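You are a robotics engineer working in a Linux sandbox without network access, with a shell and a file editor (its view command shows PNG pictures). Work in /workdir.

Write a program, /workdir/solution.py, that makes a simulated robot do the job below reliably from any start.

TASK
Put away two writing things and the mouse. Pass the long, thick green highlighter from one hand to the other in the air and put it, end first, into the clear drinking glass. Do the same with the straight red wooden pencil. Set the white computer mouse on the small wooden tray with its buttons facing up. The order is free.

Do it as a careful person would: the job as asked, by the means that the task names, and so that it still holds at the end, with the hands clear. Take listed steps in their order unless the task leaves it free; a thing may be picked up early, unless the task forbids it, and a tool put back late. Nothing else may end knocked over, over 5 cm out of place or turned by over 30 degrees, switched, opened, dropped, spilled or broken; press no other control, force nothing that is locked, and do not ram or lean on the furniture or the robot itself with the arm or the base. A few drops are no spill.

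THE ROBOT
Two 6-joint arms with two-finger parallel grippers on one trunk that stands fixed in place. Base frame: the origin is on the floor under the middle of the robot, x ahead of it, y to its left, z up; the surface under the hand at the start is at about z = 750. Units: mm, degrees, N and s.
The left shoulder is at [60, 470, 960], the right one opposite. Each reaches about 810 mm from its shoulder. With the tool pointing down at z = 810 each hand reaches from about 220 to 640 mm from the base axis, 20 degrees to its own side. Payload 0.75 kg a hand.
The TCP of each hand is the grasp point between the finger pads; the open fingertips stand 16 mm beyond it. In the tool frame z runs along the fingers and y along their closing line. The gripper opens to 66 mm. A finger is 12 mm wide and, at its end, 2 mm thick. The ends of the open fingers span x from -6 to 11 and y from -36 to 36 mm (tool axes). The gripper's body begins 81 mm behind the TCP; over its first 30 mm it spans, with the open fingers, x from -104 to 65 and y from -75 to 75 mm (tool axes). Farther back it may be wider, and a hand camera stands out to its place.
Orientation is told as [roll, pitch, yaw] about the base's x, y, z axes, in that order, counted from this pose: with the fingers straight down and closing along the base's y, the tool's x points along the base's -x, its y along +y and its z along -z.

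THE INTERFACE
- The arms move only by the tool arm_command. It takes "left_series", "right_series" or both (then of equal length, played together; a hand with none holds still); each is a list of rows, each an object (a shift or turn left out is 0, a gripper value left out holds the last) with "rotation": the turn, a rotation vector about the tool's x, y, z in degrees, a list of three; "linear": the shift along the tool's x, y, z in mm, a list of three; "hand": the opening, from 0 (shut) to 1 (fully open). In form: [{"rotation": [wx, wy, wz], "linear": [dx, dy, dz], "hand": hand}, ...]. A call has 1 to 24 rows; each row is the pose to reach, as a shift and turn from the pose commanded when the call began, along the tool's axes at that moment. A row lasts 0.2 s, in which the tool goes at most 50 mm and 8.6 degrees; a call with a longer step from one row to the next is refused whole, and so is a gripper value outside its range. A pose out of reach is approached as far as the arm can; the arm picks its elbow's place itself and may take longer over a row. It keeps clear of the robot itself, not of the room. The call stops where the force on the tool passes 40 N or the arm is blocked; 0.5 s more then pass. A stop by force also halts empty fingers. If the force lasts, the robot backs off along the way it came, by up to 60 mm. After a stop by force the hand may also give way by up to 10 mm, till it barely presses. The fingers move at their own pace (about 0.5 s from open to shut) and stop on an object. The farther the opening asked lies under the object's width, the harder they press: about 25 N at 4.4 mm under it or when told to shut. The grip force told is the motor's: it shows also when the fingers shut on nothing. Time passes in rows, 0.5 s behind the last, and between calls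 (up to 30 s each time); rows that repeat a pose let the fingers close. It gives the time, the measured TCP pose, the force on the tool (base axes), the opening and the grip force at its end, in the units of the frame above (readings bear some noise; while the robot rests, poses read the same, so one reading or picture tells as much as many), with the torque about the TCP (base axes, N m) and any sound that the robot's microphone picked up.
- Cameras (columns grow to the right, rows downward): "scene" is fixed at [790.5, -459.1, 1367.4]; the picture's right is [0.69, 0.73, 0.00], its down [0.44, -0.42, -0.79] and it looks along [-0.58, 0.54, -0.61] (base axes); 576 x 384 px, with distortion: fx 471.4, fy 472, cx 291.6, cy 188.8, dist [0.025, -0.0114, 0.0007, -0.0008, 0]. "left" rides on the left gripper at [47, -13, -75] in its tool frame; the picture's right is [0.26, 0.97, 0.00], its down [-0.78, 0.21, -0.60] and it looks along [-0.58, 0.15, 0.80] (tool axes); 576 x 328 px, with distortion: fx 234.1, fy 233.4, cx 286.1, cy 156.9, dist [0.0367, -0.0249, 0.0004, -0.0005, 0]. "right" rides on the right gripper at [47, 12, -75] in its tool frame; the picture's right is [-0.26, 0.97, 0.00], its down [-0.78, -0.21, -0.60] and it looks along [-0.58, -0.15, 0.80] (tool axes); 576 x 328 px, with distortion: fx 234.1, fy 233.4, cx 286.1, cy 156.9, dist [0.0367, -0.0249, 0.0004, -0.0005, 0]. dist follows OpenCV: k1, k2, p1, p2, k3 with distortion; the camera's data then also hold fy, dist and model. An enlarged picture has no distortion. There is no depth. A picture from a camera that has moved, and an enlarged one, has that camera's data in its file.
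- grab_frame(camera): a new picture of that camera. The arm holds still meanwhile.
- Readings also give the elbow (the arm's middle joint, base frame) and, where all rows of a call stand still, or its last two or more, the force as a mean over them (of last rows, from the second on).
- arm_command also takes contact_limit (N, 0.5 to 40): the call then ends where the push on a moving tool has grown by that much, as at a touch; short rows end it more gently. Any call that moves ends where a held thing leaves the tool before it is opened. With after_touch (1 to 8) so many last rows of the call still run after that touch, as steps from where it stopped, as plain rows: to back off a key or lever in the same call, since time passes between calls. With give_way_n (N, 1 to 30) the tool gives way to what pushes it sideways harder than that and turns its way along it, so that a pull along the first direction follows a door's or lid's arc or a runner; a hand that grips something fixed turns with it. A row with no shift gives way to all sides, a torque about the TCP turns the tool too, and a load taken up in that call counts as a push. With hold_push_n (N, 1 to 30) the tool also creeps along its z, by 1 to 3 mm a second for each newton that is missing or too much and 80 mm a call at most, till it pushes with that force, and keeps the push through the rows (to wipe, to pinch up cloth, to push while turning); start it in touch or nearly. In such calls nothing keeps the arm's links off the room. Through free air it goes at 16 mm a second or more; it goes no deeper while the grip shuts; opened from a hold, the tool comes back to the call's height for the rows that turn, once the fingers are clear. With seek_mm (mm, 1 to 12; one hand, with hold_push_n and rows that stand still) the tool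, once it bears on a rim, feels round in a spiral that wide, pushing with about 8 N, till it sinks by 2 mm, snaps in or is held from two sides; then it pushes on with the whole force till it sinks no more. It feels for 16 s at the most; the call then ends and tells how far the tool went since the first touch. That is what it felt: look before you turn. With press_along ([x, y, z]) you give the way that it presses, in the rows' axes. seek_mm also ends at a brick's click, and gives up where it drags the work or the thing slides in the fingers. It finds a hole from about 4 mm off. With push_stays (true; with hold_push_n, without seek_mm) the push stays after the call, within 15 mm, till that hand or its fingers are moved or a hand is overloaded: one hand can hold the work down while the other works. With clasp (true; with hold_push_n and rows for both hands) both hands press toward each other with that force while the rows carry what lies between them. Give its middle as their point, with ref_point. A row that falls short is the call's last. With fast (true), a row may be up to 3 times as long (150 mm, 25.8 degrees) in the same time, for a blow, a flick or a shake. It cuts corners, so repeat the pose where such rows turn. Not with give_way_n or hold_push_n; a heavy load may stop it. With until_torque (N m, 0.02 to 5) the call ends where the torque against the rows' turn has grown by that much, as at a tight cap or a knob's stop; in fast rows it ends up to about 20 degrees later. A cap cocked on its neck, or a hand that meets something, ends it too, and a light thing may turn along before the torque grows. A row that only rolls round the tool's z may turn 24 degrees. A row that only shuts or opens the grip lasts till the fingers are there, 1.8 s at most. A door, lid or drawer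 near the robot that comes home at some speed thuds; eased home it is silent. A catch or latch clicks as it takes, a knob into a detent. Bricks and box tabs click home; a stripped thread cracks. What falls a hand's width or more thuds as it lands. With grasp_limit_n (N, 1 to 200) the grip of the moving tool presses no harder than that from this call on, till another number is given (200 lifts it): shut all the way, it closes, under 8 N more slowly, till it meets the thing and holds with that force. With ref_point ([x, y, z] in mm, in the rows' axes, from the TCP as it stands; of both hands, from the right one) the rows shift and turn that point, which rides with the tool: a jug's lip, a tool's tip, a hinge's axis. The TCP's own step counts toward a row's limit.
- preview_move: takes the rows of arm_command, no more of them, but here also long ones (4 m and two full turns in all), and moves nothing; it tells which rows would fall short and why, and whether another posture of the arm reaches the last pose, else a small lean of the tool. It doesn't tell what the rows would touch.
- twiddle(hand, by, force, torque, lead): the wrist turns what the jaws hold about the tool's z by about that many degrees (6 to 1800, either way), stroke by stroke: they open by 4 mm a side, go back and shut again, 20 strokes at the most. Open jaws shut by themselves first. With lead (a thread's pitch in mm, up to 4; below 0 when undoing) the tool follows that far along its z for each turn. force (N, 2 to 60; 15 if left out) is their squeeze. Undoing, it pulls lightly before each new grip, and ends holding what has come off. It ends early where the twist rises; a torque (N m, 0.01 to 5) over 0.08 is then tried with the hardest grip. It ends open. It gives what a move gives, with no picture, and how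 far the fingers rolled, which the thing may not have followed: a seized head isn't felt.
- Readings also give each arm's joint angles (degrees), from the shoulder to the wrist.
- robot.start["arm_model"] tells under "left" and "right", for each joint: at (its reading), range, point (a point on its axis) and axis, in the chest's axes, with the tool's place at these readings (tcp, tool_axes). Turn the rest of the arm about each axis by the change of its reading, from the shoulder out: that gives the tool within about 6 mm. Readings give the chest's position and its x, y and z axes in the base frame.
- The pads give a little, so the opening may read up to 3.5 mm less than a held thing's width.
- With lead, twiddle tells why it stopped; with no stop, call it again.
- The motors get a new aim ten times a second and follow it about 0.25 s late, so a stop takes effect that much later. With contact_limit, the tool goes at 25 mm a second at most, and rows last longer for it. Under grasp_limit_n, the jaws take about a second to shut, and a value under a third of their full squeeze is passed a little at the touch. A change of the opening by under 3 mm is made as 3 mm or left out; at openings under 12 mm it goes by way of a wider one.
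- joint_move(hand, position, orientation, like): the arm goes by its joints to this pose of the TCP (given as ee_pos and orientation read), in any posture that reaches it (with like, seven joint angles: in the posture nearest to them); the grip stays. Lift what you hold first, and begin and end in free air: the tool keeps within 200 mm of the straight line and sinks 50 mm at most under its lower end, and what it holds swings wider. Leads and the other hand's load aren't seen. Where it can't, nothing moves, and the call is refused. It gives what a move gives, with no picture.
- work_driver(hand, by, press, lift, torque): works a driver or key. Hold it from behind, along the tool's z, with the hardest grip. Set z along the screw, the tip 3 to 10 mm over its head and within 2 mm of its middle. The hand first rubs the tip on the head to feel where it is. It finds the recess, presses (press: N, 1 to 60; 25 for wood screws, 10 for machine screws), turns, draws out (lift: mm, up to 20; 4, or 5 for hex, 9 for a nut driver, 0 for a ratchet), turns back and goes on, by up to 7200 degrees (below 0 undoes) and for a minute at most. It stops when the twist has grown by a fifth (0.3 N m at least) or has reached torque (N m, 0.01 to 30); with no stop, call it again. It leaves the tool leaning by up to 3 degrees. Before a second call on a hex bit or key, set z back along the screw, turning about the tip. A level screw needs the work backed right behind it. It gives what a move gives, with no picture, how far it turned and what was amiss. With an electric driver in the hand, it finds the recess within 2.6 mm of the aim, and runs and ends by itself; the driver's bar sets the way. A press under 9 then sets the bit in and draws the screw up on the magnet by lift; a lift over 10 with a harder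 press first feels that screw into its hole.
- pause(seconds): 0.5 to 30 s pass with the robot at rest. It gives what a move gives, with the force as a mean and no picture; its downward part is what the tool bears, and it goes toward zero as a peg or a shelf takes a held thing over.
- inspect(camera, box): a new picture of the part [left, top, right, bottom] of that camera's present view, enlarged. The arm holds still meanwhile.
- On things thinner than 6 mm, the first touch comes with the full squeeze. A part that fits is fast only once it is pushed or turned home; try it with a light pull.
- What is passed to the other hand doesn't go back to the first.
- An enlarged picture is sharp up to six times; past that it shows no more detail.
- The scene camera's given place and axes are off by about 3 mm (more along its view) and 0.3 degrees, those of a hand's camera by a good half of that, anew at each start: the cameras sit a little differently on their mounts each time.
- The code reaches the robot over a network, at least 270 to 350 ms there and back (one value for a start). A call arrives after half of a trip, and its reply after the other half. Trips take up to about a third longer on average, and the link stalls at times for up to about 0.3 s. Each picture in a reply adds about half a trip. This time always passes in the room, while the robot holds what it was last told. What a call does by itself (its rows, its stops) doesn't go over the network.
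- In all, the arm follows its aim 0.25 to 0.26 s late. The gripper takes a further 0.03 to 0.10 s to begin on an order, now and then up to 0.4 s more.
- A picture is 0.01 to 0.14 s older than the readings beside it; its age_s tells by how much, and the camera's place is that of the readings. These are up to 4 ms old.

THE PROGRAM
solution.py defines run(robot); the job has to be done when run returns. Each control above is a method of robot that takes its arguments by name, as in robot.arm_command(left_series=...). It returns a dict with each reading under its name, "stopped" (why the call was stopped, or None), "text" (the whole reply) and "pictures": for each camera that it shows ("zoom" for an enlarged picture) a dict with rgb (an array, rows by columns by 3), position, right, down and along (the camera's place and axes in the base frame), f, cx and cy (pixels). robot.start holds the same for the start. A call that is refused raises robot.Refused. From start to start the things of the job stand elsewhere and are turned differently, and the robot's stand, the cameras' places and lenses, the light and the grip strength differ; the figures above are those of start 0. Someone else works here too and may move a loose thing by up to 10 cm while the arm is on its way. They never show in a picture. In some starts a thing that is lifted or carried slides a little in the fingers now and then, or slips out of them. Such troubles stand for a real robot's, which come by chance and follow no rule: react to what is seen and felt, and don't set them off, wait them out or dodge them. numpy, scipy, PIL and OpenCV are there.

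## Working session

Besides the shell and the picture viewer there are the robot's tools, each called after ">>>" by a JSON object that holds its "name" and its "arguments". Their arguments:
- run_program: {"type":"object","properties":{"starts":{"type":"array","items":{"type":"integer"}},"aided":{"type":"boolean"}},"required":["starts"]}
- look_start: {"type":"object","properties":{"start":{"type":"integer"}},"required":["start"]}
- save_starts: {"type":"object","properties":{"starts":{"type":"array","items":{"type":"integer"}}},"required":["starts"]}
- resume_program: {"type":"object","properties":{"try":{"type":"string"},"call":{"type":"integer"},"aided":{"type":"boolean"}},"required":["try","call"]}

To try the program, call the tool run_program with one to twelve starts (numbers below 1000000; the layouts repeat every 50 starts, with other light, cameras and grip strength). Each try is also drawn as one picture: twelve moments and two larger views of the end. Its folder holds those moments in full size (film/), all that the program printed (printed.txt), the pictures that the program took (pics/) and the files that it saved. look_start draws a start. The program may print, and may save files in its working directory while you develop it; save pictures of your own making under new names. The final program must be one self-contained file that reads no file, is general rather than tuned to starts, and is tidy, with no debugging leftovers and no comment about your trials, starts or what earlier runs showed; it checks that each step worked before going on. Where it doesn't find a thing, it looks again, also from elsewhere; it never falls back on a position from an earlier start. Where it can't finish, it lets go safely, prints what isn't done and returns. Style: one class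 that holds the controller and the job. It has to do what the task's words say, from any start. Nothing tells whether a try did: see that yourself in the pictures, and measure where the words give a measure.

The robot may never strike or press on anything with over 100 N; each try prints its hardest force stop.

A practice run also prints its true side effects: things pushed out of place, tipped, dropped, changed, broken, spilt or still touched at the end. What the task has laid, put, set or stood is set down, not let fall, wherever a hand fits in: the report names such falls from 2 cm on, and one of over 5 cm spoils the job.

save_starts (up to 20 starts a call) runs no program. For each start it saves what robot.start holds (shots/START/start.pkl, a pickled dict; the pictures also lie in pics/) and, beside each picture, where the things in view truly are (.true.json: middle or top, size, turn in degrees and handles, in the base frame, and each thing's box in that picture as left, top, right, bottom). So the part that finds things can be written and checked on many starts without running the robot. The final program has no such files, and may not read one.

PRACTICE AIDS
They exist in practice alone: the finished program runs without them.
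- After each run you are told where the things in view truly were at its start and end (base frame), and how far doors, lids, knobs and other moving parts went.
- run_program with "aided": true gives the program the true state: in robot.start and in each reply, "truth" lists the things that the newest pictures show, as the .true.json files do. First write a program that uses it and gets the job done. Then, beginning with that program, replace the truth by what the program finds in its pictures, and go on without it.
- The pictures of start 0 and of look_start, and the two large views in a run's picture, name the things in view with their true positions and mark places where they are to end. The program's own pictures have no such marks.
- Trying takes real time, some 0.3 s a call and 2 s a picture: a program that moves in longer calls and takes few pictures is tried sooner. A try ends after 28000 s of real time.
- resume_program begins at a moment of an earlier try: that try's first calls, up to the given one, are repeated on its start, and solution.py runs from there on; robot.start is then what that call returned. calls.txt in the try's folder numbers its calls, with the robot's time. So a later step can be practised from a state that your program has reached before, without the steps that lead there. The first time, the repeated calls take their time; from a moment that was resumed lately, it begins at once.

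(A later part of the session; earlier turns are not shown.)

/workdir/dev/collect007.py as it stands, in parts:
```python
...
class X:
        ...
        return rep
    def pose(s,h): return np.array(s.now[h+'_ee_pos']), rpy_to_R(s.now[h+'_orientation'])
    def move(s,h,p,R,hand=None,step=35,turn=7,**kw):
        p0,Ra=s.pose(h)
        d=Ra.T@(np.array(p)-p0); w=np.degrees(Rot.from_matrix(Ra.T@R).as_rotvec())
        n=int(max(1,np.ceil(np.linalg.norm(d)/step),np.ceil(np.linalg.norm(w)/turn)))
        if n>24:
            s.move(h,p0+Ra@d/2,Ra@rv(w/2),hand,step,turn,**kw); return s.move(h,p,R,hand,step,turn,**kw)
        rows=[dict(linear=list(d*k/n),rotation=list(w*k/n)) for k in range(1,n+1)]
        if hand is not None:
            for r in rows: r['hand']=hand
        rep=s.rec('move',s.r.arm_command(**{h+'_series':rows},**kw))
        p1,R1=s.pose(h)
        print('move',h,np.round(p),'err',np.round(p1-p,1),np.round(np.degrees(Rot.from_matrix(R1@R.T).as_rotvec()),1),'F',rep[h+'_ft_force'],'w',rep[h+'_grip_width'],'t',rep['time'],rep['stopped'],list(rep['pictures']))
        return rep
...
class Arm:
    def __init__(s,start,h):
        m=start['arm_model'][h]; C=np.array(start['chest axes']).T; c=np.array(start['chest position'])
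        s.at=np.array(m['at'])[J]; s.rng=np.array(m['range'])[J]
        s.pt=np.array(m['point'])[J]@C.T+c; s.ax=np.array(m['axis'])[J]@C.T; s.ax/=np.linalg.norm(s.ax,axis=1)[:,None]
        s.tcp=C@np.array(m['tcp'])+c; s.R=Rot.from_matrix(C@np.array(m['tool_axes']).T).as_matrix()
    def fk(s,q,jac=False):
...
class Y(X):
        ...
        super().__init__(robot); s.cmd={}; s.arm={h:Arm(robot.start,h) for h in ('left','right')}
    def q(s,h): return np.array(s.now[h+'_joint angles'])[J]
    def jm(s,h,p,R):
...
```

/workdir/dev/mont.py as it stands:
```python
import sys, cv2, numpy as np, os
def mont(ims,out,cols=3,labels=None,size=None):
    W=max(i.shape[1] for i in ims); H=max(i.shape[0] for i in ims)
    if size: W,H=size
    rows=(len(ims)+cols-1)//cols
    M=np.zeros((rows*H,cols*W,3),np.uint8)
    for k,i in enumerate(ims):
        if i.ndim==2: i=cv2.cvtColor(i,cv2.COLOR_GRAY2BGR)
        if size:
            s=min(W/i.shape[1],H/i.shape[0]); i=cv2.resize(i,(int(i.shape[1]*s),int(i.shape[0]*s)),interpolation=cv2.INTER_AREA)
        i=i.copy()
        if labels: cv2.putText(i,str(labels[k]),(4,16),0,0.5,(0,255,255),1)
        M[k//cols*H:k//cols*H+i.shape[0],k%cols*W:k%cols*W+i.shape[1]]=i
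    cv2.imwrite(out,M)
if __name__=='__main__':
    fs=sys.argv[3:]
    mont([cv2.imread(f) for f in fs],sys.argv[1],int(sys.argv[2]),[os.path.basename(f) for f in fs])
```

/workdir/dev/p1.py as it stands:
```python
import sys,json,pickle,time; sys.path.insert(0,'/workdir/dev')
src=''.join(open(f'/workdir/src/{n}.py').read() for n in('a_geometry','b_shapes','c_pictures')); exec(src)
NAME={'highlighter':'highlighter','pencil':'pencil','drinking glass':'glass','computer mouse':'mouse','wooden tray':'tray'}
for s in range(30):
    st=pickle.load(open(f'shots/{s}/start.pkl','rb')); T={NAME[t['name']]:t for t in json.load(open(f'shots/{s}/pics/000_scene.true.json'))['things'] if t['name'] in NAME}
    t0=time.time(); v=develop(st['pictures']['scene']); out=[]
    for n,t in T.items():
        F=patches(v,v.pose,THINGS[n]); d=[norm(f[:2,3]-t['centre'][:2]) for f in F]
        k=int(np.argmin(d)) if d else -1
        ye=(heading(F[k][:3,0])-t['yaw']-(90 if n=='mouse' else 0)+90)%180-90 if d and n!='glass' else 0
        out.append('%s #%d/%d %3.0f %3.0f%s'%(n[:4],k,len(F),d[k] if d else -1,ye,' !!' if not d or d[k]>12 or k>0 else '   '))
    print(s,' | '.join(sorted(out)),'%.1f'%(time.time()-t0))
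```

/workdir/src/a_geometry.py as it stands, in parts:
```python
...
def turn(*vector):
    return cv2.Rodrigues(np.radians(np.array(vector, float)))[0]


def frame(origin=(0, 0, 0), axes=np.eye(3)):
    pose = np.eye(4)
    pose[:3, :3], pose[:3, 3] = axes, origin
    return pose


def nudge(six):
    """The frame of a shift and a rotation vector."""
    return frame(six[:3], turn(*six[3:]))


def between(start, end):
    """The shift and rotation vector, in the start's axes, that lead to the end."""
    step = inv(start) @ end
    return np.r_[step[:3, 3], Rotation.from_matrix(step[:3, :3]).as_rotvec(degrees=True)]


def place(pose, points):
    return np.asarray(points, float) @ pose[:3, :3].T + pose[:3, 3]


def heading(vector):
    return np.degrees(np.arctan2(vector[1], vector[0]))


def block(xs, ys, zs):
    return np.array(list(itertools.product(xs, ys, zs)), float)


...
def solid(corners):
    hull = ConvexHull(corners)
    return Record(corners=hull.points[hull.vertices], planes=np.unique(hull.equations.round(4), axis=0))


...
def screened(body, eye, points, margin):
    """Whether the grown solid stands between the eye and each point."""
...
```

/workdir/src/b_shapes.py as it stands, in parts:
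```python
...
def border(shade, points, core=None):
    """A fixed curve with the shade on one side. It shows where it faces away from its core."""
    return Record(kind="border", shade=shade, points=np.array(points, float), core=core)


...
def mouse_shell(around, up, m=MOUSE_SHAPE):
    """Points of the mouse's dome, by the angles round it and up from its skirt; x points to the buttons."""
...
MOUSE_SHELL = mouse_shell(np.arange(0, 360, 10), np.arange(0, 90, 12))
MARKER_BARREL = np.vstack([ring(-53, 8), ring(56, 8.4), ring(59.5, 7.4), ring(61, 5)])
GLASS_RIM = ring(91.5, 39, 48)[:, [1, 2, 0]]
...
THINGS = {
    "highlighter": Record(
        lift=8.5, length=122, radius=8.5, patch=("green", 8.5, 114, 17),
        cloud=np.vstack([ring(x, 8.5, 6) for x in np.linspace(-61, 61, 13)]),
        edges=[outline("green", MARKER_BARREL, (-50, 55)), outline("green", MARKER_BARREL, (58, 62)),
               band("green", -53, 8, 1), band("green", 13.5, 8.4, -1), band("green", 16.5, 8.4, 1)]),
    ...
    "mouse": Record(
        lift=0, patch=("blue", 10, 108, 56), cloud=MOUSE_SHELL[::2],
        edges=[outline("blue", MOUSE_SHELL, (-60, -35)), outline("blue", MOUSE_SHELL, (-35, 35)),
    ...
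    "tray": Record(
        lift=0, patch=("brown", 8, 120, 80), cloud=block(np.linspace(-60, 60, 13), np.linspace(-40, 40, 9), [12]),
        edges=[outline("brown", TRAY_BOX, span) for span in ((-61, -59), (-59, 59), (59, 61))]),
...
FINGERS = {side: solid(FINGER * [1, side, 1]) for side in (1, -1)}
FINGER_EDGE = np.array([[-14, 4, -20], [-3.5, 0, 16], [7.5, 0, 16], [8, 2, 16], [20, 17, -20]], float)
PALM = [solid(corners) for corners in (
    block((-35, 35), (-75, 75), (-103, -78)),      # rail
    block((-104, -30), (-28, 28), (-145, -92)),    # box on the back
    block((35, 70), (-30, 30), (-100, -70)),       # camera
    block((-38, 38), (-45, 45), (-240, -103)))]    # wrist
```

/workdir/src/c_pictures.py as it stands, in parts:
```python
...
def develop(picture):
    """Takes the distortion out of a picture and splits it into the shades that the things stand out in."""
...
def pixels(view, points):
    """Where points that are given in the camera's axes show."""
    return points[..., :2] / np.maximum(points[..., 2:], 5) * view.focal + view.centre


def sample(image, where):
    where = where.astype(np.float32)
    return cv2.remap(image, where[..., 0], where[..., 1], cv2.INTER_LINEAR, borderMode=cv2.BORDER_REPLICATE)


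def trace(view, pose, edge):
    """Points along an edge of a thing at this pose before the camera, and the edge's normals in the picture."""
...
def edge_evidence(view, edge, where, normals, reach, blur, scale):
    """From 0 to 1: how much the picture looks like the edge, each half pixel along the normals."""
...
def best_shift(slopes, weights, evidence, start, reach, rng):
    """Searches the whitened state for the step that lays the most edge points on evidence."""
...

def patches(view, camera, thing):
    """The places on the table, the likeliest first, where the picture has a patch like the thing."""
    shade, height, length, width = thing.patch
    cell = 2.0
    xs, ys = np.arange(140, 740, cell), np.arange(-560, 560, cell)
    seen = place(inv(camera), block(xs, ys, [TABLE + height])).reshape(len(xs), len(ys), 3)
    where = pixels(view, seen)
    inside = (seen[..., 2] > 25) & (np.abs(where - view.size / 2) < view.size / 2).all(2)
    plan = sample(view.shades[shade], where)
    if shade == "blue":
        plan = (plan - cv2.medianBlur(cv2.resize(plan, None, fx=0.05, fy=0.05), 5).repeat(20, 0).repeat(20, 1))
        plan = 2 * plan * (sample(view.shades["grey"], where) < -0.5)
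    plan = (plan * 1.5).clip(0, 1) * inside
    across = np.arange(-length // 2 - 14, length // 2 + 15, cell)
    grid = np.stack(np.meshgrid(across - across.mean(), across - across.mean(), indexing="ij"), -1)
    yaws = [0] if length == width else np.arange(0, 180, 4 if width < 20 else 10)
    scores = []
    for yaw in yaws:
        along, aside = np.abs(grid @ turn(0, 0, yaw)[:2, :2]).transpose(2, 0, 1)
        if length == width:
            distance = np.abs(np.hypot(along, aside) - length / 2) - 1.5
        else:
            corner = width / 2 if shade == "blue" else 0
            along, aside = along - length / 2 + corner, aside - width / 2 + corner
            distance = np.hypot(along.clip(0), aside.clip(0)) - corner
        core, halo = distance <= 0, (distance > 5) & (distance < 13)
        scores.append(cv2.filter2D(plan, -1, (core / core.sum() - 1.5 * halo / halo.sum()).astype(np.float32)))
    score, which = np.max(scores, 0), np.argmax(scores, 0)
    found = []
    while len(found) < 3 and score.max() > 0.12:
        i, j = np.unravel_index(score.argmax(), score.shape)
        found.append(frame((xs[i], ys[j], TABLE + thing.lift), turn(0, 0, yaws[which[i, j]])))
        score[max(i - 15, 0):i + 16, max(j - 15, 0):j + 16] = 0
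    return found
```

View /workdir/dev/a.png

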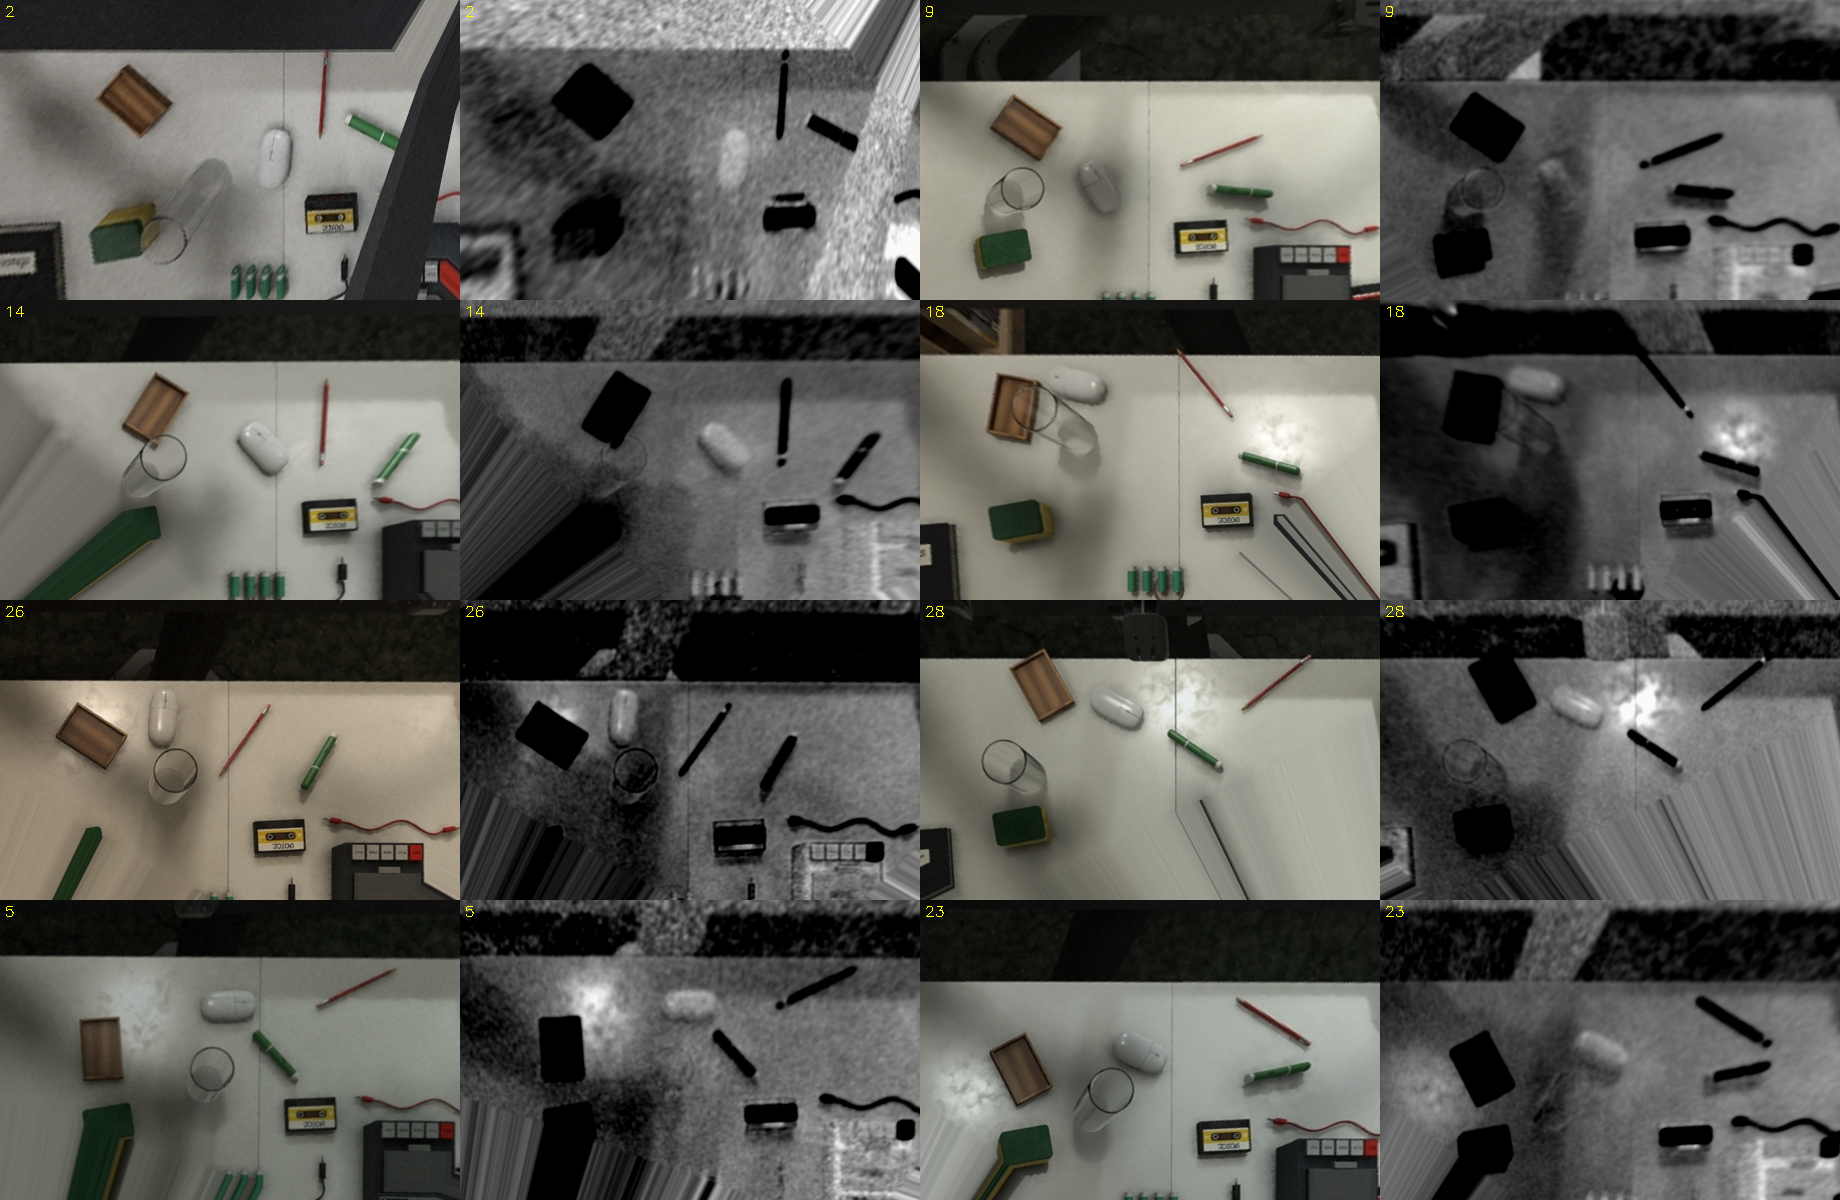

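```bash
cd /workdir; python3 - <<'E'
s=open('src/c_pictures.py').read()
i=s.index('def patches')
s=s[:i]+'''def patches(view, camera, thing):
    """The places on the table, the likeliest first, where the picture has an outline like the thing's."""
    shade, height, length, width, power = thing.patch
    cell, border_cells = 2.0, 50
    xs, ys = np.arange(40, 840, cell), np.arange(-660, 660, cell)
    seen = place(inv(camera), block(xs, ys, [TABLE + height])).reshape(len(xs), len(ys), 3)
    where = pixels(view, seen)
    inside = (seen[..., 2] > 25) & (np.abs(where - view.size / 2) < view.size / 2).all(2)
    plan = cv2.GaussianBlur(sample(view.shades[shade], where), (0, 0), 1.2 if shade == "blue" else 0.8)
    plan -= cv2.GaussianBlur(plan, (0, 0), 4)
    if shade == "thread":
        evidence = [np.tanh(3 * plan) * inside] * 16
    else:
        slope = np.stack(np.gradient(plan), -1)
        evidence = [np.tanh(-10 * slope @ turn(0, 0, 22.5 * k)[:2, 0]) * inside for k in range(16)]
    evidence = np.array(evidence, np.float32)
    angle = np.linspace(0, 2 * np.pi, 2000)
    curve = np.c_[np.cos(angle), np.sin(angle)]
    curve = np.sign(curve) * np.abs(curve) ** (2 / power) * [length / 2, width / 2]
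    run = np.r_[0, np.cumsum(norm(np.diff(curve, axis=0), axis=1))]
    picks = np.searchsorted(run, np.linspace(0, run[-1], 49)[:-1] + 1).clip(1)
    points, normals = curve[picks], (curve[picks] - curve[picks - 1])[:, ::-1] * [1, -1]
    rows, columns = len(xs) - 2 * border_cells, len(ys) - 2 * border_cells
    yaws = [0] if length == width else np.arange(0, 180, 3 if width < 20 else 6)
    scores = np.zeros((len(yaws), rows, columns), np.float32)
    for score, yaw in zip(scores, yaws):
        spin = turn(0, 0, yaw)[:2, :2].T
        for (i, j), normal in zip(np.rint(points @ spin / cell).astype(int) + border_cells, normals @ spin):
            score += evidence[round(heading(normal) / 22.5) % 16, i:i + rows, j:j + columns] / len(points)
    score, which = scores.max(0), scores.argmax(0)
    found = []
    while len(found) < 4 and score.max() > 0.15:
        i, j = np.unravel_index(score.argmax(), score.shape)
        spot = (xs[i + border_cells], ys[j + border_cells], TABLE + thing.lift)
        found.append(frame(spot, turn(0, 0, yaws[which[i, j]]))); SC.append(score.max())
        score[max(i - 20, 0):i + 21, max(j - 20, 0):j + 21] = 0
    return found


'''
open('src/c_pictures.py','w').write(s)
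s=open('src/b_shapes.py').read()
for a,b in (('114, 17)','114, 17, 10)'),('133, 8)','133, 8, 10)'),('("blue", 10, 108, 56)','("blue", 9, 112, 58, 2.8)'),('120, 80)','120, 80, 20)'),('78, 78)','78, 78, 2)')): s=s.replace(a,b)
open('src/b_shapes.py','w').write(s)
s=open('dev/p1.py').read()
s=s.replace("F=patches","SC=[];F=patches").replace("'%s #%d/%d %3.0f %3.0f%s'%(n[:4],k,len(F),","'%s #%d %.2f %.2f %3.0f %3.0f%s'%(n[:4],k,SC[k],max([0]+SC[:k]+SC[k+1:]),")
open('dev/p1.py','w').write(s)
E
python3 dev/p1.py
```

```text
0 glas #0 0.96 0.37   8   0    | high #0 0.47 0.43   5  -1    | mous #1 0.45 0.47 304 -38 !! | penc #0 0.60 0.42  10   1    | tray #0 0.63 0.38   5   2    0.9
1 glas #0 0.88 0.46   8   0    | high #2 0.34 0.37  13  -1 !! | mous #1 0.37 0.46 238 -62 !! | penc #1 0.48 0.52  15   0 !! | tray #0 0.63 0.35   4   1    0.9
2 glas #0 0.52 0.43   8   0    | high #2 0.39 0.50   4  -2 !! | mous #3 0.36 0.41 169  -1 !! | penc #0 0.86 0.65  13   1 !! | tray #0 0.53 0.33   3  -1    0.9
3 glas #0 0.97 0.32   1   0    | high #0 0.58 0.49   3   1    | mous #0 0.44 0.39 210   6 !! | penc #0 0.84 0.56   4   0    | tray #0 0.73 0.36   4   0    0.9
4 glas #0 1.00 0.38   1   0    | high #0 0.64 0.50   3   1    | mous #1 0.52 0.55   5   4 !! | penc #0 0.84 0.61   5   0    | tray #0 0.77 0.46   1   0    0.9
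5 glas #0 0.98 0.39   8   0    | high #0 0.59 0.45   9  -1    | mous #0 0.48 0.42 274  -3 !! | penc #0 0.67 0.47  20   1 !! | tray #0 0.60 0.42   9   2    0.9
6 glas #0 0.60 0.32   3   0    | high #0 0.56 0.48   8  -3    | mous #1 0.38 0.41   3   1 !! | penc #0 0.82 0.58   4   0    | tray #0 0.54 0.34   7  -4    0.8
7 glas #0 0.89 0.46   4   0    | high #0 0.53 0.48   9   2    | mous #0 0.49 0.43 306  89 !! | penc #0 0.76 0.57   5  -1    | tray #0 0.54 0.39   4  -2    0.9
8 glas #0 0.98 0.32   1   0    | high #0 0.62 0.49   4  -1    | mous #1 0.46 0.52   2   5 !! | penc #0 0.82 0.49   8   0    | tray #0 0.55 0.38   2   4    0.9
9 glas #0 0.93 0.36   4   0    | high #1 0.43 0.43  13   0 !! | mous #0 0.42 0.41 386  59 !! | penc #0 0.64 0.51  12   0 !! | tray #0 0.63 0.36   3  -2    0.9
10 glas #0 0.95 0.36   3   0    | high #2 0.47 0.48  10   1 !! | mous #0 0.45 0.44 206  78 !! | penc #0 0.73 0.57   7  -1    | tray #0 0.66 0.39   2   1    0.8
11 glas #0 0.97 0.34   2   0    | high #0 0.49 0.46   4  -1    | mous #3 0.40 0.46   3  -4 !! | penc #0 0.62 0.58   9   1    | tray #0 0.71 0.41   6   1    0.9
12 glas #0 0.94 0.33   8   0    | high #0 0.65 0.47   1   1    | mous #3 0.36 0.45   6   4 !! | penc #0 0.78 0.55   6   1    | tray #0 0.69 0.37  11  -1    0.8
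13 glas #0 1.00 0.43   6   0    | high #0 0.59 0.51   2  -0    | mous #2 0.38 0.40   5   1 !! | penc #0 0.86 0.68   8   1    | tray #0 0.73 0.37   5   0    0.9
14 glas #0 0.88 0.35   5   0    | high #1 0.42 0.42  12  -2 !! | mous #1 0.45 0.45 190  48 !! | penc #0 0.64 0.47   3   1    | tray #0 0.63 0.37   6   2    0.9
15 glas #0 0.99 0.37   3   0    | high #0 0.53 0.45   7   1    | mous #0 0.48 0.38 292  71 !! | penc #0 0.68 0.47   4   1    | tray #0 0.66 0.38   6   2    0.8
16 glas #0 0.99 0.42   2   0    | high #0 0.54 0.42   6  -1    | mous #2 0.37 0.42   1   6 !! | penc #0 0.63 0.48   6  -1    | tray #0 0.66 0.37   4  -2    0.9
17 glas #0 0.82 0.42   5   0    | high #0 0.52 0.44   8   1    | mous #0 0.55 0.47 191  79 !! | penc #0 0.70 0.50   9   0    | tray #0 0.69 0.36   2   1    0.9
18 glas #0 0.62 0.43   9   0    | high #0 0.52 0.44   9   1    | mous #0 0.47 0.40 397  13 !! | penc #0 0.71 0.46  11   0    | tray #0 0.55 0.37   6  -1    0.9
19 glas #0 0.84 0.37   3   0    | high #0 0.55 0.49   3  -1    | mous #0 0.34 0.34   3  -1    | penc #0 0.83 0.60   6   0    | tray #0 0.54 0.41   3  -4    0.9
20 glas #0 0.97 0.37   2   0    | high #0 0.67 0.46   9   0    | mous #2 0.39 0.47   1   0 !! | penc #0 0.73 0.56   5   1    | tray #0 0.66 0.38   3  -2    0.9
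21 glas #0 0.98 0.37   7   0    | high #0 0.49 0.39   3   3    | mous #2 0.39 0.44 308 -13 !! | penc #0 0.54 0.42  13  -1 !! | tray #0 0.75 0.35   6   0    0.9
22 glas #0 0.70 0.40   3   0    | high #0 0.53 0.40   4   1    | mous #1 0.43 0.45 231  40 !! | penc #0 0.49 0.36  12   1    | tray #0 0.78 0.38   1  -1    0.9
23 glas #0 0.90 0.36   4   0    | high #0 0.51 0.44  15   1 !! | mous #0 0.40 0.35 227  31 !! | penc #0 0.63 0.43   5  -1    | tray #0 0.59 0.37   3  -3    0.9
24 glas #0 0.98 0.38   1   0    | high #0 0.57 0.45   4   0    | mous #3 0.40 0.50   2   3 !! | penc #0 0.68 0.63   4   0    | tray #0 0.59 0.47   3  -2    0.9
25 glas #0 0.98 0.40   5   0    | high #0 0.57 0.48   7   0    | mous #0 0.46 0.44 178 -39 !! | penc #0 0.75 0.49   8   0    | tray #0 0.70 0.38   7  -1    1.0
26 glas #0 0.98 0.43   5   0    | high #0 0.65 0.47   3   0    | mous #3 0.40 0.49   6   5 !! | penc #0 0.80 0.52   3  -1    | tray #0 0.69 0.46   5  -3    0.9
27 glas #0 0.99 0.41   6   0    | high #0 0.59 0.44   9   0    | mous #1 0.43 0.50 265 -67 !! | penc #0 0.64 0.39   8  -1    | tray #0 0.74 0.39   9  -1    0.9
28 glas #0 1.00 0.34   3   0    | high #0 0.63 0.49   5   1    | mous #0 0.38 0.35 177  -8 !! | penc #0 0.84 0.55   6   1    | tray #0 0.69 0.35   2   1    0.9
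29 glas #0 0.89 0.30   2   0    | high #0 0.59 0.47   1   0    | mous #0 0.48 0.39   6  -1    | penc #0 0.82 0.55   9   1    | tray #0 0.67 0.34   5   1    0.9
```

```bash
cd /workdir; python3 - <<'E'
s=open('src/c_pictures.py').read()
a=s.index('    plan = cv2.GaussianBlur(sample(view.shades[shade]'); b=s.index('    if shade == "thread"')
s=s[:a]+'''    plan = sample(view.shades[shade], where)
    if shade == "blue":
        pale = (sample(view.shades["grey"], where) < -0.3) & (sample(view.shades["brown"], where) < 0.3)
        inside &= cv2.erode((pale & (plan > -0.95)).astype(np.uint8), np.ones((5, 5), np.uint8)) > 0
        plan = 3 * cv2.GaussianBlur(plan, (0, 0), 1)
    else:
        plan = 1.5 * cv2.GaussianBlur((plan - 0.1).clip(0), (0, 0), 0.8)
    plan -= cv2.GaussianBlur(plan, (0, 0), 5)
'''+s[b:]
open('src/c_pictures.py','w').write(s)
E
python3 dev/p1.py
```

```text
0 glas #0 0.99 0.42   8   0    | high #0 0.68 0.42   6  -1    | mous #0 0.77 0.52   8  -2    | penc #0 0.81 0.56  10   1    | tray #0 0.84 0.43   5   2    1.0
1 glas #0 0.92 0.57   8   0    | high #0 0.58 0.37  13  -1 !! | mous #0 0.75 0.54  12  -2 !! | penc #0 0.68 0.61  15   0 !! | tray #0 0.84 0.39   6   1    0.9
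2 glas #0 0.55 0.46   8   0    | high #0 0.61 0.42  11   1    | mous #0 0.79 0.61   3  -1    | penc #0 0.95 0.69  13   1 !! | tray #0 0.72 0.45   3  -1    0.9
3 glas #0 0.98 0.36   1   0    | high #0 0.70 0.40   8   1    | mous #0 0.74 0.58   1   0    | penc #0 0.92 0.59   4   0    | tray #0 0.91 0.39   4   0    0.9
4 glas #0 1.00 0.40   1   0    | high #0 0.82 0.40   3   1    | mous #0 0.58 0.54   5   4    | penc #0 0.95 0.67   5   0    | tray #0 0.91 0.48   1   0    0.9
5 glas #0 1.00 0.39   8   0    | high #0 0.74 0.41   9  -1    | mous #0 0.73 0.56  15   3 !! | penc #0 0.81 0.55  20   1 !! | tray #0 0.79 0.44   9   2    0.9
6 glas #0 0.60 0.32   5   0    | high #0 0.73 0.44   8   0    | mous #0 0.77 0.58   8   7    | penc #0 0.90 0.61   4   0    | tray #0 0.72 0.44   7  -4    0.9
7 glas #0 0.95 0.49   4   0    | high #0 0.77 0.38   9   2    | mous #0 0.67 0.60   6   5    | penc #0 0.89 0.63   5   2    | tray #0 0.74 0.50   4  -2    1.0
8 glas #0 1.00 0.35   1   0    | high #0 0.77 0.41   4  -1    | mous #0 0.91 0.62   2   5    | penc #0 0.93 0.52   8   0    | tray #0 0.73 0.41   2   4    1.1
9 glas #0 0.95 0.41   4   0    | high #0 0.56 0.33  13   0 !! | mous #0 0.54 0.51 173 -73 !! | penc #0 0.81 0.63  12   0 !! | tray #0 0.84 0.45   3  -2    1.0
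10 glas #0 0.99 0.41   3   0    | high #0 0.63 0.36  10   1    | mous #1 0.53 0.60   9   6 !! | penc #0 0.87 0.61  12  -1    | tray #0 0.84 0.44   2   1    0.9
11 glas #0 0.99 0.34   2   0    | high #0 0.71 0.37   4  -1    | mous #0 0.85 0.57   1  -4    | penc #0 0.78 0.67   9   1    | tray #0 0.86 0.48   6   1    0.9
12 glas #0 0.98 0.38   6   0    | high #0 0.66 0.36   1   1    | mous #0 0.83 0.54   6   4    | penc #0 0.90 0.62   6   1    | tray #0 0.90 0.42  11  -1    0.9
13 glas #0 1.00 0.40   6   0    | high #0 0.72 0.38   1  -0    | mous #0 0.84 0.45   5   1    | penc #0 0.94 0.70   6   1    | tray #0 0.89 0.40   5   0    0.9
14 glas #0 0.91 0.37   7   0    | high #0 0.56 0.34  12  -2    | mous #0 0.66 0.57   3   0    | penc #0 0.84 0.59   3   1    | tray #0 0.81 0.40   6   2    0.9
15 glas #0 1.00 0.41   3   0    | high #0 0.72 0.40   7   1    | mous #0 0.59 0.58   2  -1    | penc #0 0.86 0.58   6   1    | tray #0 0.84 0.41   6   2    0.8
16 glas #0 1.00 0.51   2   0    | high #0 0.71 0.44   9  -1    | mous #1 0.50 0.51   4   0 !! | penc #0 0.80 0.59   6  -1    | tray #0 0.79 0.39   4  -2    0.9
17 glas #0 0.87 0.47   7   0    | high #0 0.59 0.37   8   1    | mous #0 0.60 0.52   9   1    | penc #0 0.86 0.60  11   0    | tray #0 0.89 0.39   2   1    0.9
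18 glas #0 0.65 0.52  37   0 !! | high #0 0.58 0.33   7   1    | mous #0 0.75 0.50  10  -5    | penc #0 0.84 0.51  16   0 !! | tray #0 0.76 0.41   6  -1    0.9
19 glas #0 0.87 0.42   3   0    | high #0 0.72 0.37   6  -1    | mous #0 0.79 0.42   3   5    | penc #0 0.93 0.67   6   0    | tray #0 0.74 0.48   3  -4    0.9
20 glas #0 0.99 0.41   4   0    | high #0 0.80 0.41   9   0    | mous #0 0.65 0.55   1   0    | penc #0 0.87 0.65   5   1    | tray #0 0.84 0.41   3  -2    0.8
21 glas #0 1.00 0.38   7   0    | high #0 0.68 0.36   3   3    | mous #0 0.53 0.50   5   5    | penc #0 0.75 0.51  13  -1 !! | tray #0 0.92 0.41   6   0    0.9
22 glas #0 0.71 0.44   3   0    | high #0 0.77 0.41   5   1    | mous #0 0.83 0.54   5   4    | penc #0 0.71 0.39  12   1    | tray #0 0.94 0.41   1  -1    0.9
23 glas #0 0.91 0.43   4   0    | high #0 0.67 0.36  10   1    | mous #0 0.61 0.57   5   1    | penc #0 0.84 0.53   8  -1    | tray #0 0.75 0.43   3  -3    0.8
24 glas #0 0.99 0.39   1   0    | high #0 0.74 0.42   4   0    | mous #0 0.89 0.51   2   3    | penc #0 0.86 0.69   4   0    | tray #0 0.73 0.49   3   4    0.9
25 glas #0 1.00 0.40   5   0    | high #0 0.71 0.44   7   0    | mous #0 0.82 0.56   5   3    | penc #0 0.91 0.58   8   0    | tray #0 0.84 0.39   7  -1    0.8
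26 glas #0 0.99 0.44   5   0    | high #0 0.79 0.43   3   0    | mous #0 0.68 0.57   6   5    | penc #0 0.90 0.57   3  -1    | tray #0 0.85 0.50   5   3    0.8
27 glas #0 1.00 0.43   6   0    | high #0 0.77 0.44   9   0    | mous #0 0.78 0.55   4  -1    | penc #0 0.84 0.48   9  -1    | tray #0 0.90 0.43   9  -1    0.9
28 glas #0 1.00 0.38   3   0    | high #0 0.64 0.41   5   1    | mous #0 0.65 0.54   1  -2    | penc #0 0.93 0.60   6   1    | tray #0 0.85 0.38   2   1    0.8
29 glas #0 0.86 0.34   2   0    | high #0 0.76 0.45   5   0    | mous #0 0.72 0.67   5  -1    | penc #0 0.88 0.57   9   1    | tray #0 0.87 0.45   5   1    0.9
```

```bash
cd /workdir; sed -i 's/; SC.append(score.max())//' src/c_pictures.py; cat > src/d_body.py <<'E'
class DeskTidier:
    """Controls both arms and does the job."""

    def __init__(self, robot):
        self.robot = robot
        self.rng = np.random.default_rng(0)
        self.arms = {hand: self.model_arm(hand) for hand in HANDS}
        self.slots, spreads = {}, []
        for key, spread in [("scene", SCENE_ERROR), *((name, LYING) for name in THINGS),
                            *(((hand, part), spread) for hand in HANDS for part, spread in ARM_ERRORS.items())]:
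            self.slots[key] = slice(len(spreads), len(spreads) + 6)
            spreads += spread
        self.mean, self.cov = np.zeros(len(spreads)), np.diag(np.square(spreads))
        self.anchors = {}
        self.note(robot.start)

    # ------------------------------------------------------------ the robot's body

    def model_arm(self, hand):
        start = self.robot.start
        model = start["arm_model"][hand]
        chest = frame(start["chest position"], np.transpose(start["chest axes"]))
        points = place(chest, model["point"])[JOINTS]
        axes = np.array(model["axis"])[JOINTS] @ chest[:3, :3].T
        axes /= norm(axes, axis=1, keepdims=True)
        links = []
        for near, far, width in ((1, 2, 55), (2, 4, 40)):
            along = points[far] - points[near]
            across = np.cross(axes[1], along) / norm(along)
            box = block((0, 1), (-width, width), (-width, width)) @ np.array([along, across, axes[1]])
            links.append(solid(points[near] + box))
        lens = develop(start["pictures"][hand]).pose
        return Record(
            points=points, axes=axes, links=links, shoulder=points[1],
            zero=np.array(model["at"])[JOINTS], limits=np.array(model["range"])[JOINTS].T,
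            home=chest @ frame(model["tcp"], Rotation.from_matrix(np.transpose(model["tool_axes"])).as_matrix()),
            mount=inv(self.read_pose(start, hand)) @ lens, command=None, q=None)

    @staticmethod
    def read_pose(reply, hand):
        axes = Rotation.from_euler("xyz", reply[hand + "_orientation"], degrees=True).as_matrix()
        return frame(reply[hand + "_ee_pos"], axes @ DOWN)

    def chain(self, hand, q):
        """The tool's pose, each joint's screw (velocity at the origin, spin; per degree) and each link's motion."""
        arm, motion = self.arms[hand], np.eye(4)
        motions = []
        for point, axis, angle in zip(arm.points, arm.axes, q - arm.zero):
            spin = turn(*axis * angle)
            motion = motion @ frame(point - spin @ point, spin)
            motions.append(motion)
        motions = np.array(motions)
        axes = np.einsum("kij,kj->ki", motions[:, :3, :3], arm.axes)
        points = np.einsum("kij,kj->ki", motions[:, :3, :3], arm.points) + motions[:, :3, 3]
        return motion @ arm.home, np.radians(np.c_[np.cross(points, axes), axes].T), motions

    def invert(self, hand, pose, q):
        """The joint angles near q that give the pose, or None."""
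        q = np.array(q, float)
        weight = np.array([1, 1, 1, 200, 200, 200])
        for _ in range(25):
            now, screws, _ = self.chain(hand, q)
            error = np.r_[pose[:3, 3] - now[:3, 3], Rotation.from_matrix(pose[:3, :3] @ now[:3, :3].T).as_rotvec()]
            error *= weight
            if norm(error) < 0.03:
                return q
            slope = np.vstack([screws[:3] + np.cross(screws[3:].T, now[:3, 3]).T, screws[3:]]) * weight[:, None]
            step = np.linalg.solve(slope.T @ slope + 0.003 * np.eye(6), slope.T @ error)
            q += step / max(1, np.abs(step).max() / 30)
            q[2] = max(q[2], self.arms[hand].limits[0, 2])
        return None

    def note(self, reply):
        """Takes in the readings of a reply."""
        self.reading = reply
        for hand in HANDS:
            self.note_pose(hand, self.read_pose(reply, hand), np.array(reply[hand + "_joint angles"])[JOINTS])
        return reply

    def note_pose(self, hand, pose, rough):
        """Sharpens the joint angles by the pose. What is known of the arm's play fades as it moves."""
        arm = self.arms[hand]
        q = self.invert(hand, pose, rough)
        q = rough if q is None or np.abs(q - rough).max() > 3 else q
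        if arm.q is not None:
            self.fade((hand, "play"), np.exp(-norm(q - arm.q) / 30), ARM_ERRORS["play"])
        arm.q = q

    def width(self, hand):
        return self.reading[hand + "_grip_width"]

    def solids(self, hand, q, width):
        """The fingers and the other convex parts of an arm, each with its pose."""
        tool, _, motions = self.chain(hand, q + self.mean[self.slots[hand, "joints"]])
        tool = tool @ nudge(self.mean[self.slots[hand, "play"]])
        return ([(tool @ frame((0, side * width / 2, 0)), body) for side, body in FINGERS.items()]
                + [(tool, body) for body in PALM] + list(zip(motions[1:3], self.arms[hand].links)))

    # ------------------------------------------------------------ the belief

    def fade(self, key, share, spread):
        """Keeps a share of what is known about one part of the state; the rest returns to the given spread."""
        slot = self.slots[key]
        self.mean[slot] *= share
        self.cov[slot] *= share
        self.cov[:, slot] *= share
        self.cov[slot, slot] += (1 - share ** 2) * np.diag(np.square(spread))

    def loosen(self, name, spread):
        self.cov[self.slots[name], self.slots[name]] += np.diag(np.square(spread))

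    def lay(self, name, pose, spread=LYING):
        """From now on the thing is believed to rest at about this pose."""
        self.anchors[name] = Record(hand=None, pivot=pose, rest=np.eye(4))
        self.fade(name, 0, spread)

    def attach(self, name, hand, in_tool, pivot, spread):
        """From now on the thing is believed to ride with the hand; it may turn about the pivot."""
        self.anchors[name] = Record(hand=hand, pivot=frame(pivot), rest=inv(frame(pivot)) @ in_tool)
        self.fade(name, 0, spread)

    def bend(self, pose, slopes, key, state):
        """Applies one part of the state to a frame, and notes how the frame moves with it."""
        slot, bent = self.slots[key], pose @ nudge(state[self.slots[key]])
        spins = np.radians(pose[:3, :3])
        slopes[:, slot] = np.block([[pose[:3, :3], np.cross(bent[:3, 3], spins.T).T], [np.zeros((3, 3)), spins]])
        return bent, slopes

    def locate(self, name, state):
        """The true pose of a hand or a thing, and its screw for each entry of the state."""
        slopes = np.zeros((6, len(self.mean)))
        if name in HANDS:
            slot = self.slots[name, "joints"]
            tool, slopes[:, slot], _ = self.chain(name, self.arms[name].q + state[slot])
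            return self.bend(tool, slopes, (name, "play"), state)
        anchor = self.anchors[name]
        parent, slopes = self.locate(anchor.hand, state) if anchor.hand else (np.eye(4), slopes)
        pose, slopes = self.bend(parent @ anchor.pivot, slopes, name, state)
        return pose @ anchor.rest, slopes

    def locate_camera(self, view, state):
        if view.camera == "scene":
            return self.bend(view.pose, np.zeros((6, len(self.mean))), "scene", state)
        tool, slopes = self.locate(view.camera, state)
        return self.bend(tool @ self.arms[view.camera].mount, slopes, (view.camera, "lens"), state)

    def pose(self, name):
        return self.locate(name, self.mean)[0]

    def spot(self, name):
        return self.pose(name)[:3, 3]

    def hidden(self, view, eye, name, points):
        """Which of the thing's points, in the base frame, the robot or the mouse hides from the camera."""
        bodies = []
        for hand in HANDS:
            parts = self.solids(hand, self.arms[hand].q, self.width(hand))
            bodies += parts[:2] if hand == view.camera else parts
        if name != "mouse" and "mouse" in self.anchors:
            bodies.append((self.pose("mouse"), MOUSE_BODY))
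        covered = np.zeros(len(points), bool)
        for pose, body in bodies:
            margin = 1.5 + 0.004 * norm(eye - pose[:3, 3]) * (body in FINGERS.values() or 2)
            covered |= screened(body, place(inv(pose), eye), place(inv(pose), points), margin)
        return covered

    def edges_in_view(self, view, names, state):
        """The visible edges of the named things or hands, and how they shift in the picture with the state."""
        camera, camera_slopes = self.locate_camera(view, state)
        found = []
        for index, name in enumerate(names):
            pose, slopes = self.locate(name, state)
            edges = finger_edges(self.width(name)) if name in HANDS else THINGS[name].edges
            for edge in edges:
                points, normals = trace(view, inv(camera) @ pose, edge)
                points = place(pose, points)
                if len(points) and name not in HANDS:
                    shows = ~self.hidden(view, camera[:3, 3], name, points)
                    points, normals = points[shows], normals[shows]
                if len(points) < 3:
                    continue
                seen = place(inv(camera), points)
                sideways = normals * view.focal / seen[:, 2:]
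                pull = np.c_[sideways, -(sideways * seen[:, :2]).sum(1) / seen[:, 2]] @ camera[:3, :3].T
                scale = view.focal[0] / seen[:, 2].mean()
                swell = np.zeros((len(points), len(names)))
                swell[:, index] = (0.4 + 0.2 * scale) * (edge.kind != "line")
                found.append(Record(
                    name=name, edge=edge, where=pixels(view, seen), normals=normals, scale=scale, swell=swell,
                    slopes=np.c_[pull, np.cross(points, pull)] @ (slopes - camera_slopes)))
        return found

    def match(self, view, names):
        """Fits the belief to a picture without adopting the result. Tells how well each thing is borne out."""
        root, size = np.linalg.cholesky(self.cov), len(self.mean)
        state, reach = np.zeros(size + len(names)), None  # whitened; the tail swells each thing's outline
        for stage in range(5):
            edges = self.edges_in_view(view, names, self.mean + root @ state[:size])
            if not edges:
                return Record(support={}, score=0, surprise=0, edges=[])
            slopes = np.vstack([np.c_[e.slopes @ root, e.swell] for e in edges])
            least = 3 + max(e.scale for e in edges)
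            reach = int(np.clip(2.5 * norm(slopes, axis=1).max() if stage == 0 else reach / 2.5, least, 70))
            blur = np.clip(reach / 14, 0.8, 3)
            evidence = np.vstack([
                edge_evidence(view, e.edge, e.where + (e.swell @ state[size:])[:, None] * e.normals,
                              e.normals, reach, blur, e.scale) for e in edges])
            counts = np.concatenate([[len(e.where)] * len(e.where) for e in edges])
            noise = np.concatenate([[0.5 + 0.25 * e.scale] * len(e.where) for e in edges])
            step = np.zeros_like(state)
            if stage < 3:
                step = best_shift(slopes, 4 / np.sqrt(counts), evidence, state, reach, self.rng)
            offsets = np.linspace(-reach, reach, evidence.shape[1])
            for _ in range(4):
                window = np.exp(-0.5 * ((offsets - (slopes @ step)[:, None]) / (blur + noise[:, None])) ** 2)
                votes = (evidence / (1 - evidence)) ** 3 * window
                measured = votes @ offsets / (votes.sum(1) + 1e-9)
                quality = (evidence * window).max(1) * np.exp(-0.1 * ((measured - slopes @ step) / noise) ** 2)
                weights = quality ** 2 / noise ** 2 / np.maximum(1, counts / 12)
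                precision = np.eye(len(state)) + slopes.T @ (slopes * weights[:, None])
                step = np.linalg.solve(precision, slopes.T @ (weights * measured) - state)
            state = state + step
        for edge, good in zip(edges, np.split(quality, np.cumsum([len(e.where) for e in edges]))):
            edge.quality = good
        support = {}
        for name in {e.name for e in edges}:
            own = [e.quality for e in edges if e.name == name]
            if sum(map(len, own)) >= 15:
                support[name] = np.average([np.mean(q > 0.3) for q in own], weights=[len(q) ** 0.5 for q in own])
        return Record(mean=self.mean + root @ state[:size], cov=root @ inv(precision)[:size, :size] @ root.T,
                      support=support, surprise=state[:size] @ state[:size], edges=edges,
                      score=quality @ (4 / np.sqrt(counts)) - 0.5 * state @ state)

    def absorb(self, view, names):
        """Refines the belief by those of the named things that the picture bears out, and returns them."""
        names = list(names)
        while names:
            fit = self.match(view, names)
            names = [name for name in names if name in fit.support]
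            weakest = min(names, key=fit.support.get, default=None)
            if names and fit.support[weakest] >= GOOD_SUPPORT and fit.surprise < MOST_SURPRISE:
                self.mean, self.cov = fit.mean, (fit.cov + fit.cov.T) / 2
                return names
            names = [name for name in names if name != weakest]
        return []

E
python3 - <<'E'
s=open('/workdir/src/b_shapes.py').read()
s=s.replace('MARKER_BARREL =','MOUSE_BODY = solid(mouse_shell(np.arange(0, 360, 20), (0, 30, 60)))\nMARKER_BARREL =',1)
s+='''def finger_edges(width):
    """The outlines of both fingers as the hand's own camera sees them."""
    points = FINGER_EDGE + [0, width / 2, 0]
    return [border("dark", points), border("dark", points[::-1] * [1, -1, 1])]


# Standard deviations of shifts and turns
SCENE_ERROR = [4, 4, 6, 0.35, 0.35, 0.35]
ARM_ERRORS = {"joints": [2, 1.2, 1.2, 4, 2.5, 4], "lens": [2, 2, 2.5, 0.2, 0.2, 0.2],
              "play": [0.8, 0.8, 0.8, 0.12, 0.12, 0.12]}
LYING = [6, 6, 0.1, 0.1, 0.1, 5]
GOOD_SUPPORT = 0.62  # share of a thing's visible edges that a picture has to show
MOST_SURPRISE = 45   # squared standard deviations by which one picture may move the belief


'''
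open('/workdir/src/b_shapes.py','w').write(s)
E
cat > dev/off.py <<'E'
import sys,json,pickle,time; sys.path.insert(0,'/workdir/dev')
src=''.join(open(f'/workdir/src/{n}.py').read() for n in('a_geometry','b_shapes','c_pictures','d_body')); exec(compile(src,'/workdir/dev/_src.py','exec')); open('/workdir/dev/_src.py','w').write(src)
from mont import mont
np.set_printoptions(suppress=True,precision=2,linewidth=200)
NAME={'highlighter':'highlighter','pencil':'pencil','drinking glass':'glass','computer mouse':'mouse','wooden tray':'tray'}
def truth(s):
    T={}
    for c in ('scene','left','right'):
        for t in json.load(open(f'/workdir/shots/{s}/pics/000_{c}.true.json'))['things']:
            if t['name'] in NAME:
                n=NAME[t['name']]; T[n]=frame((*t['centre'][:2],TABLE+THINGS[n].lift),turn(0,0,t['yaw']+(90 if n=='mouse' else 0)))
    return T
def mkview(c,rep,cam):
    p=list(rep['pictures'].values())[0] if len(rep['pictures'])==1 else rep['pictures'][cam]
    v=develop(p); v.camera=cam; v.rgb=p['rgb']
    if p.get('dist') is not None:
        K=np.array([[v.focal[0],0,v.centre[0]],[0,v.focal[1],v.centre[1]],[0,0,1]]); v.rgb=cv2.undistort(p['rgb'],K,np.array(p['dist']))
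    if cam!='scene': c.note_pose(cam,v.pose@inv(c.arms[cam].mount),c.arms[cam].q)
    return v
def draw(v,fit):
    im=v.rgb[:,:,::-1].copy()
    for e in fit.edges:
        for u,q in zip(e.where,e.quality): cv2.circle(im,(int(u[0]*8),int(u[1]*8)),6,(255,255,0) if q>.3 else (0,0,255),-1,cv2.LINE_AA,3)
    return im
E
cat > dev/p3.py <<'E'
from off import *
for s in map(int,sys.argv[1:]):
    L=pickle.load(open(f'runs/007_start{s}/log.pkl','rb')); c=DeskTidier(Record(start=L[0][1])); T=truth(s); ims=[];lab=[]
    for n in T: c.lay(n,T[n]@nudge([3,-4,0,0,0,3]))
    for tag,r in L[1:]:
        if 'left_ee_pos' in r: c.note(r); continue
        cam=list(r['pictures'])[0]; cam='scene' if cam=='zoom' else cam
        v=mkview(c,r,cam); names=list(T)+([cam] if cam!='scene' else [])
        t0=time.time(); f=c.match(v,names); t1=time.time()-t0
        ims.append(draw(v,f)); lab.append(tag); ok=c.absorb(v,names)
        print(s,cam,'%.2fs'%t1,'sur %.0f'%f.surprise,{k[:4]:round(float(x),2) for k,x in f.support.items()},len(ok),c.mean[c.slots[(cam,'joints') if cam!='scene' else cam]])
    print({n:between(T[n],c.pose(n))[[0,1,5]] for n in T}); print([c.mean[c.slots[h,'lens']] for h in HANDS])
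    mont(ims[1:6]+ims[6:18],'dev/a.png',3,size=(576,330))
E
python3 dev/p3.py 1
```

```text
Traceback (most recent call last):
  File "/workdir/dev/p3.py", line 9, in <module>
    t0=time.time(); f=c.match(v,names); t1=time.time()-t0
                      ~~~~~~~^^^^^^^^^
  File "/workdir/dev/_src.py", line 519, in match
    edges = self.edges_in_view(view, names, self.mean + root @ state[:size])
  File "/workdir/dev/_src.py", line 499, in edges_in_view
    shows = ~self.hidden(view, camera[:3, 3], name, points)
             ~~~~~~~~~~~^^^^^^^^^^^^^^^^^^^^^^^^^^^^^^^^^^^
  File "/workdir/dev/_src.py", line 484, in hidden
    margin = 1.5 + 0.004 * norm(eye - pose[:3, 3]) * (body in FINGERS.values() or 2)
                                                      ^^^^^^^^^^^^^^^^^^^^^^^^
ValueError: The truth value of an array with more than one element is ambiguous. Use a.any() or a.all()
```

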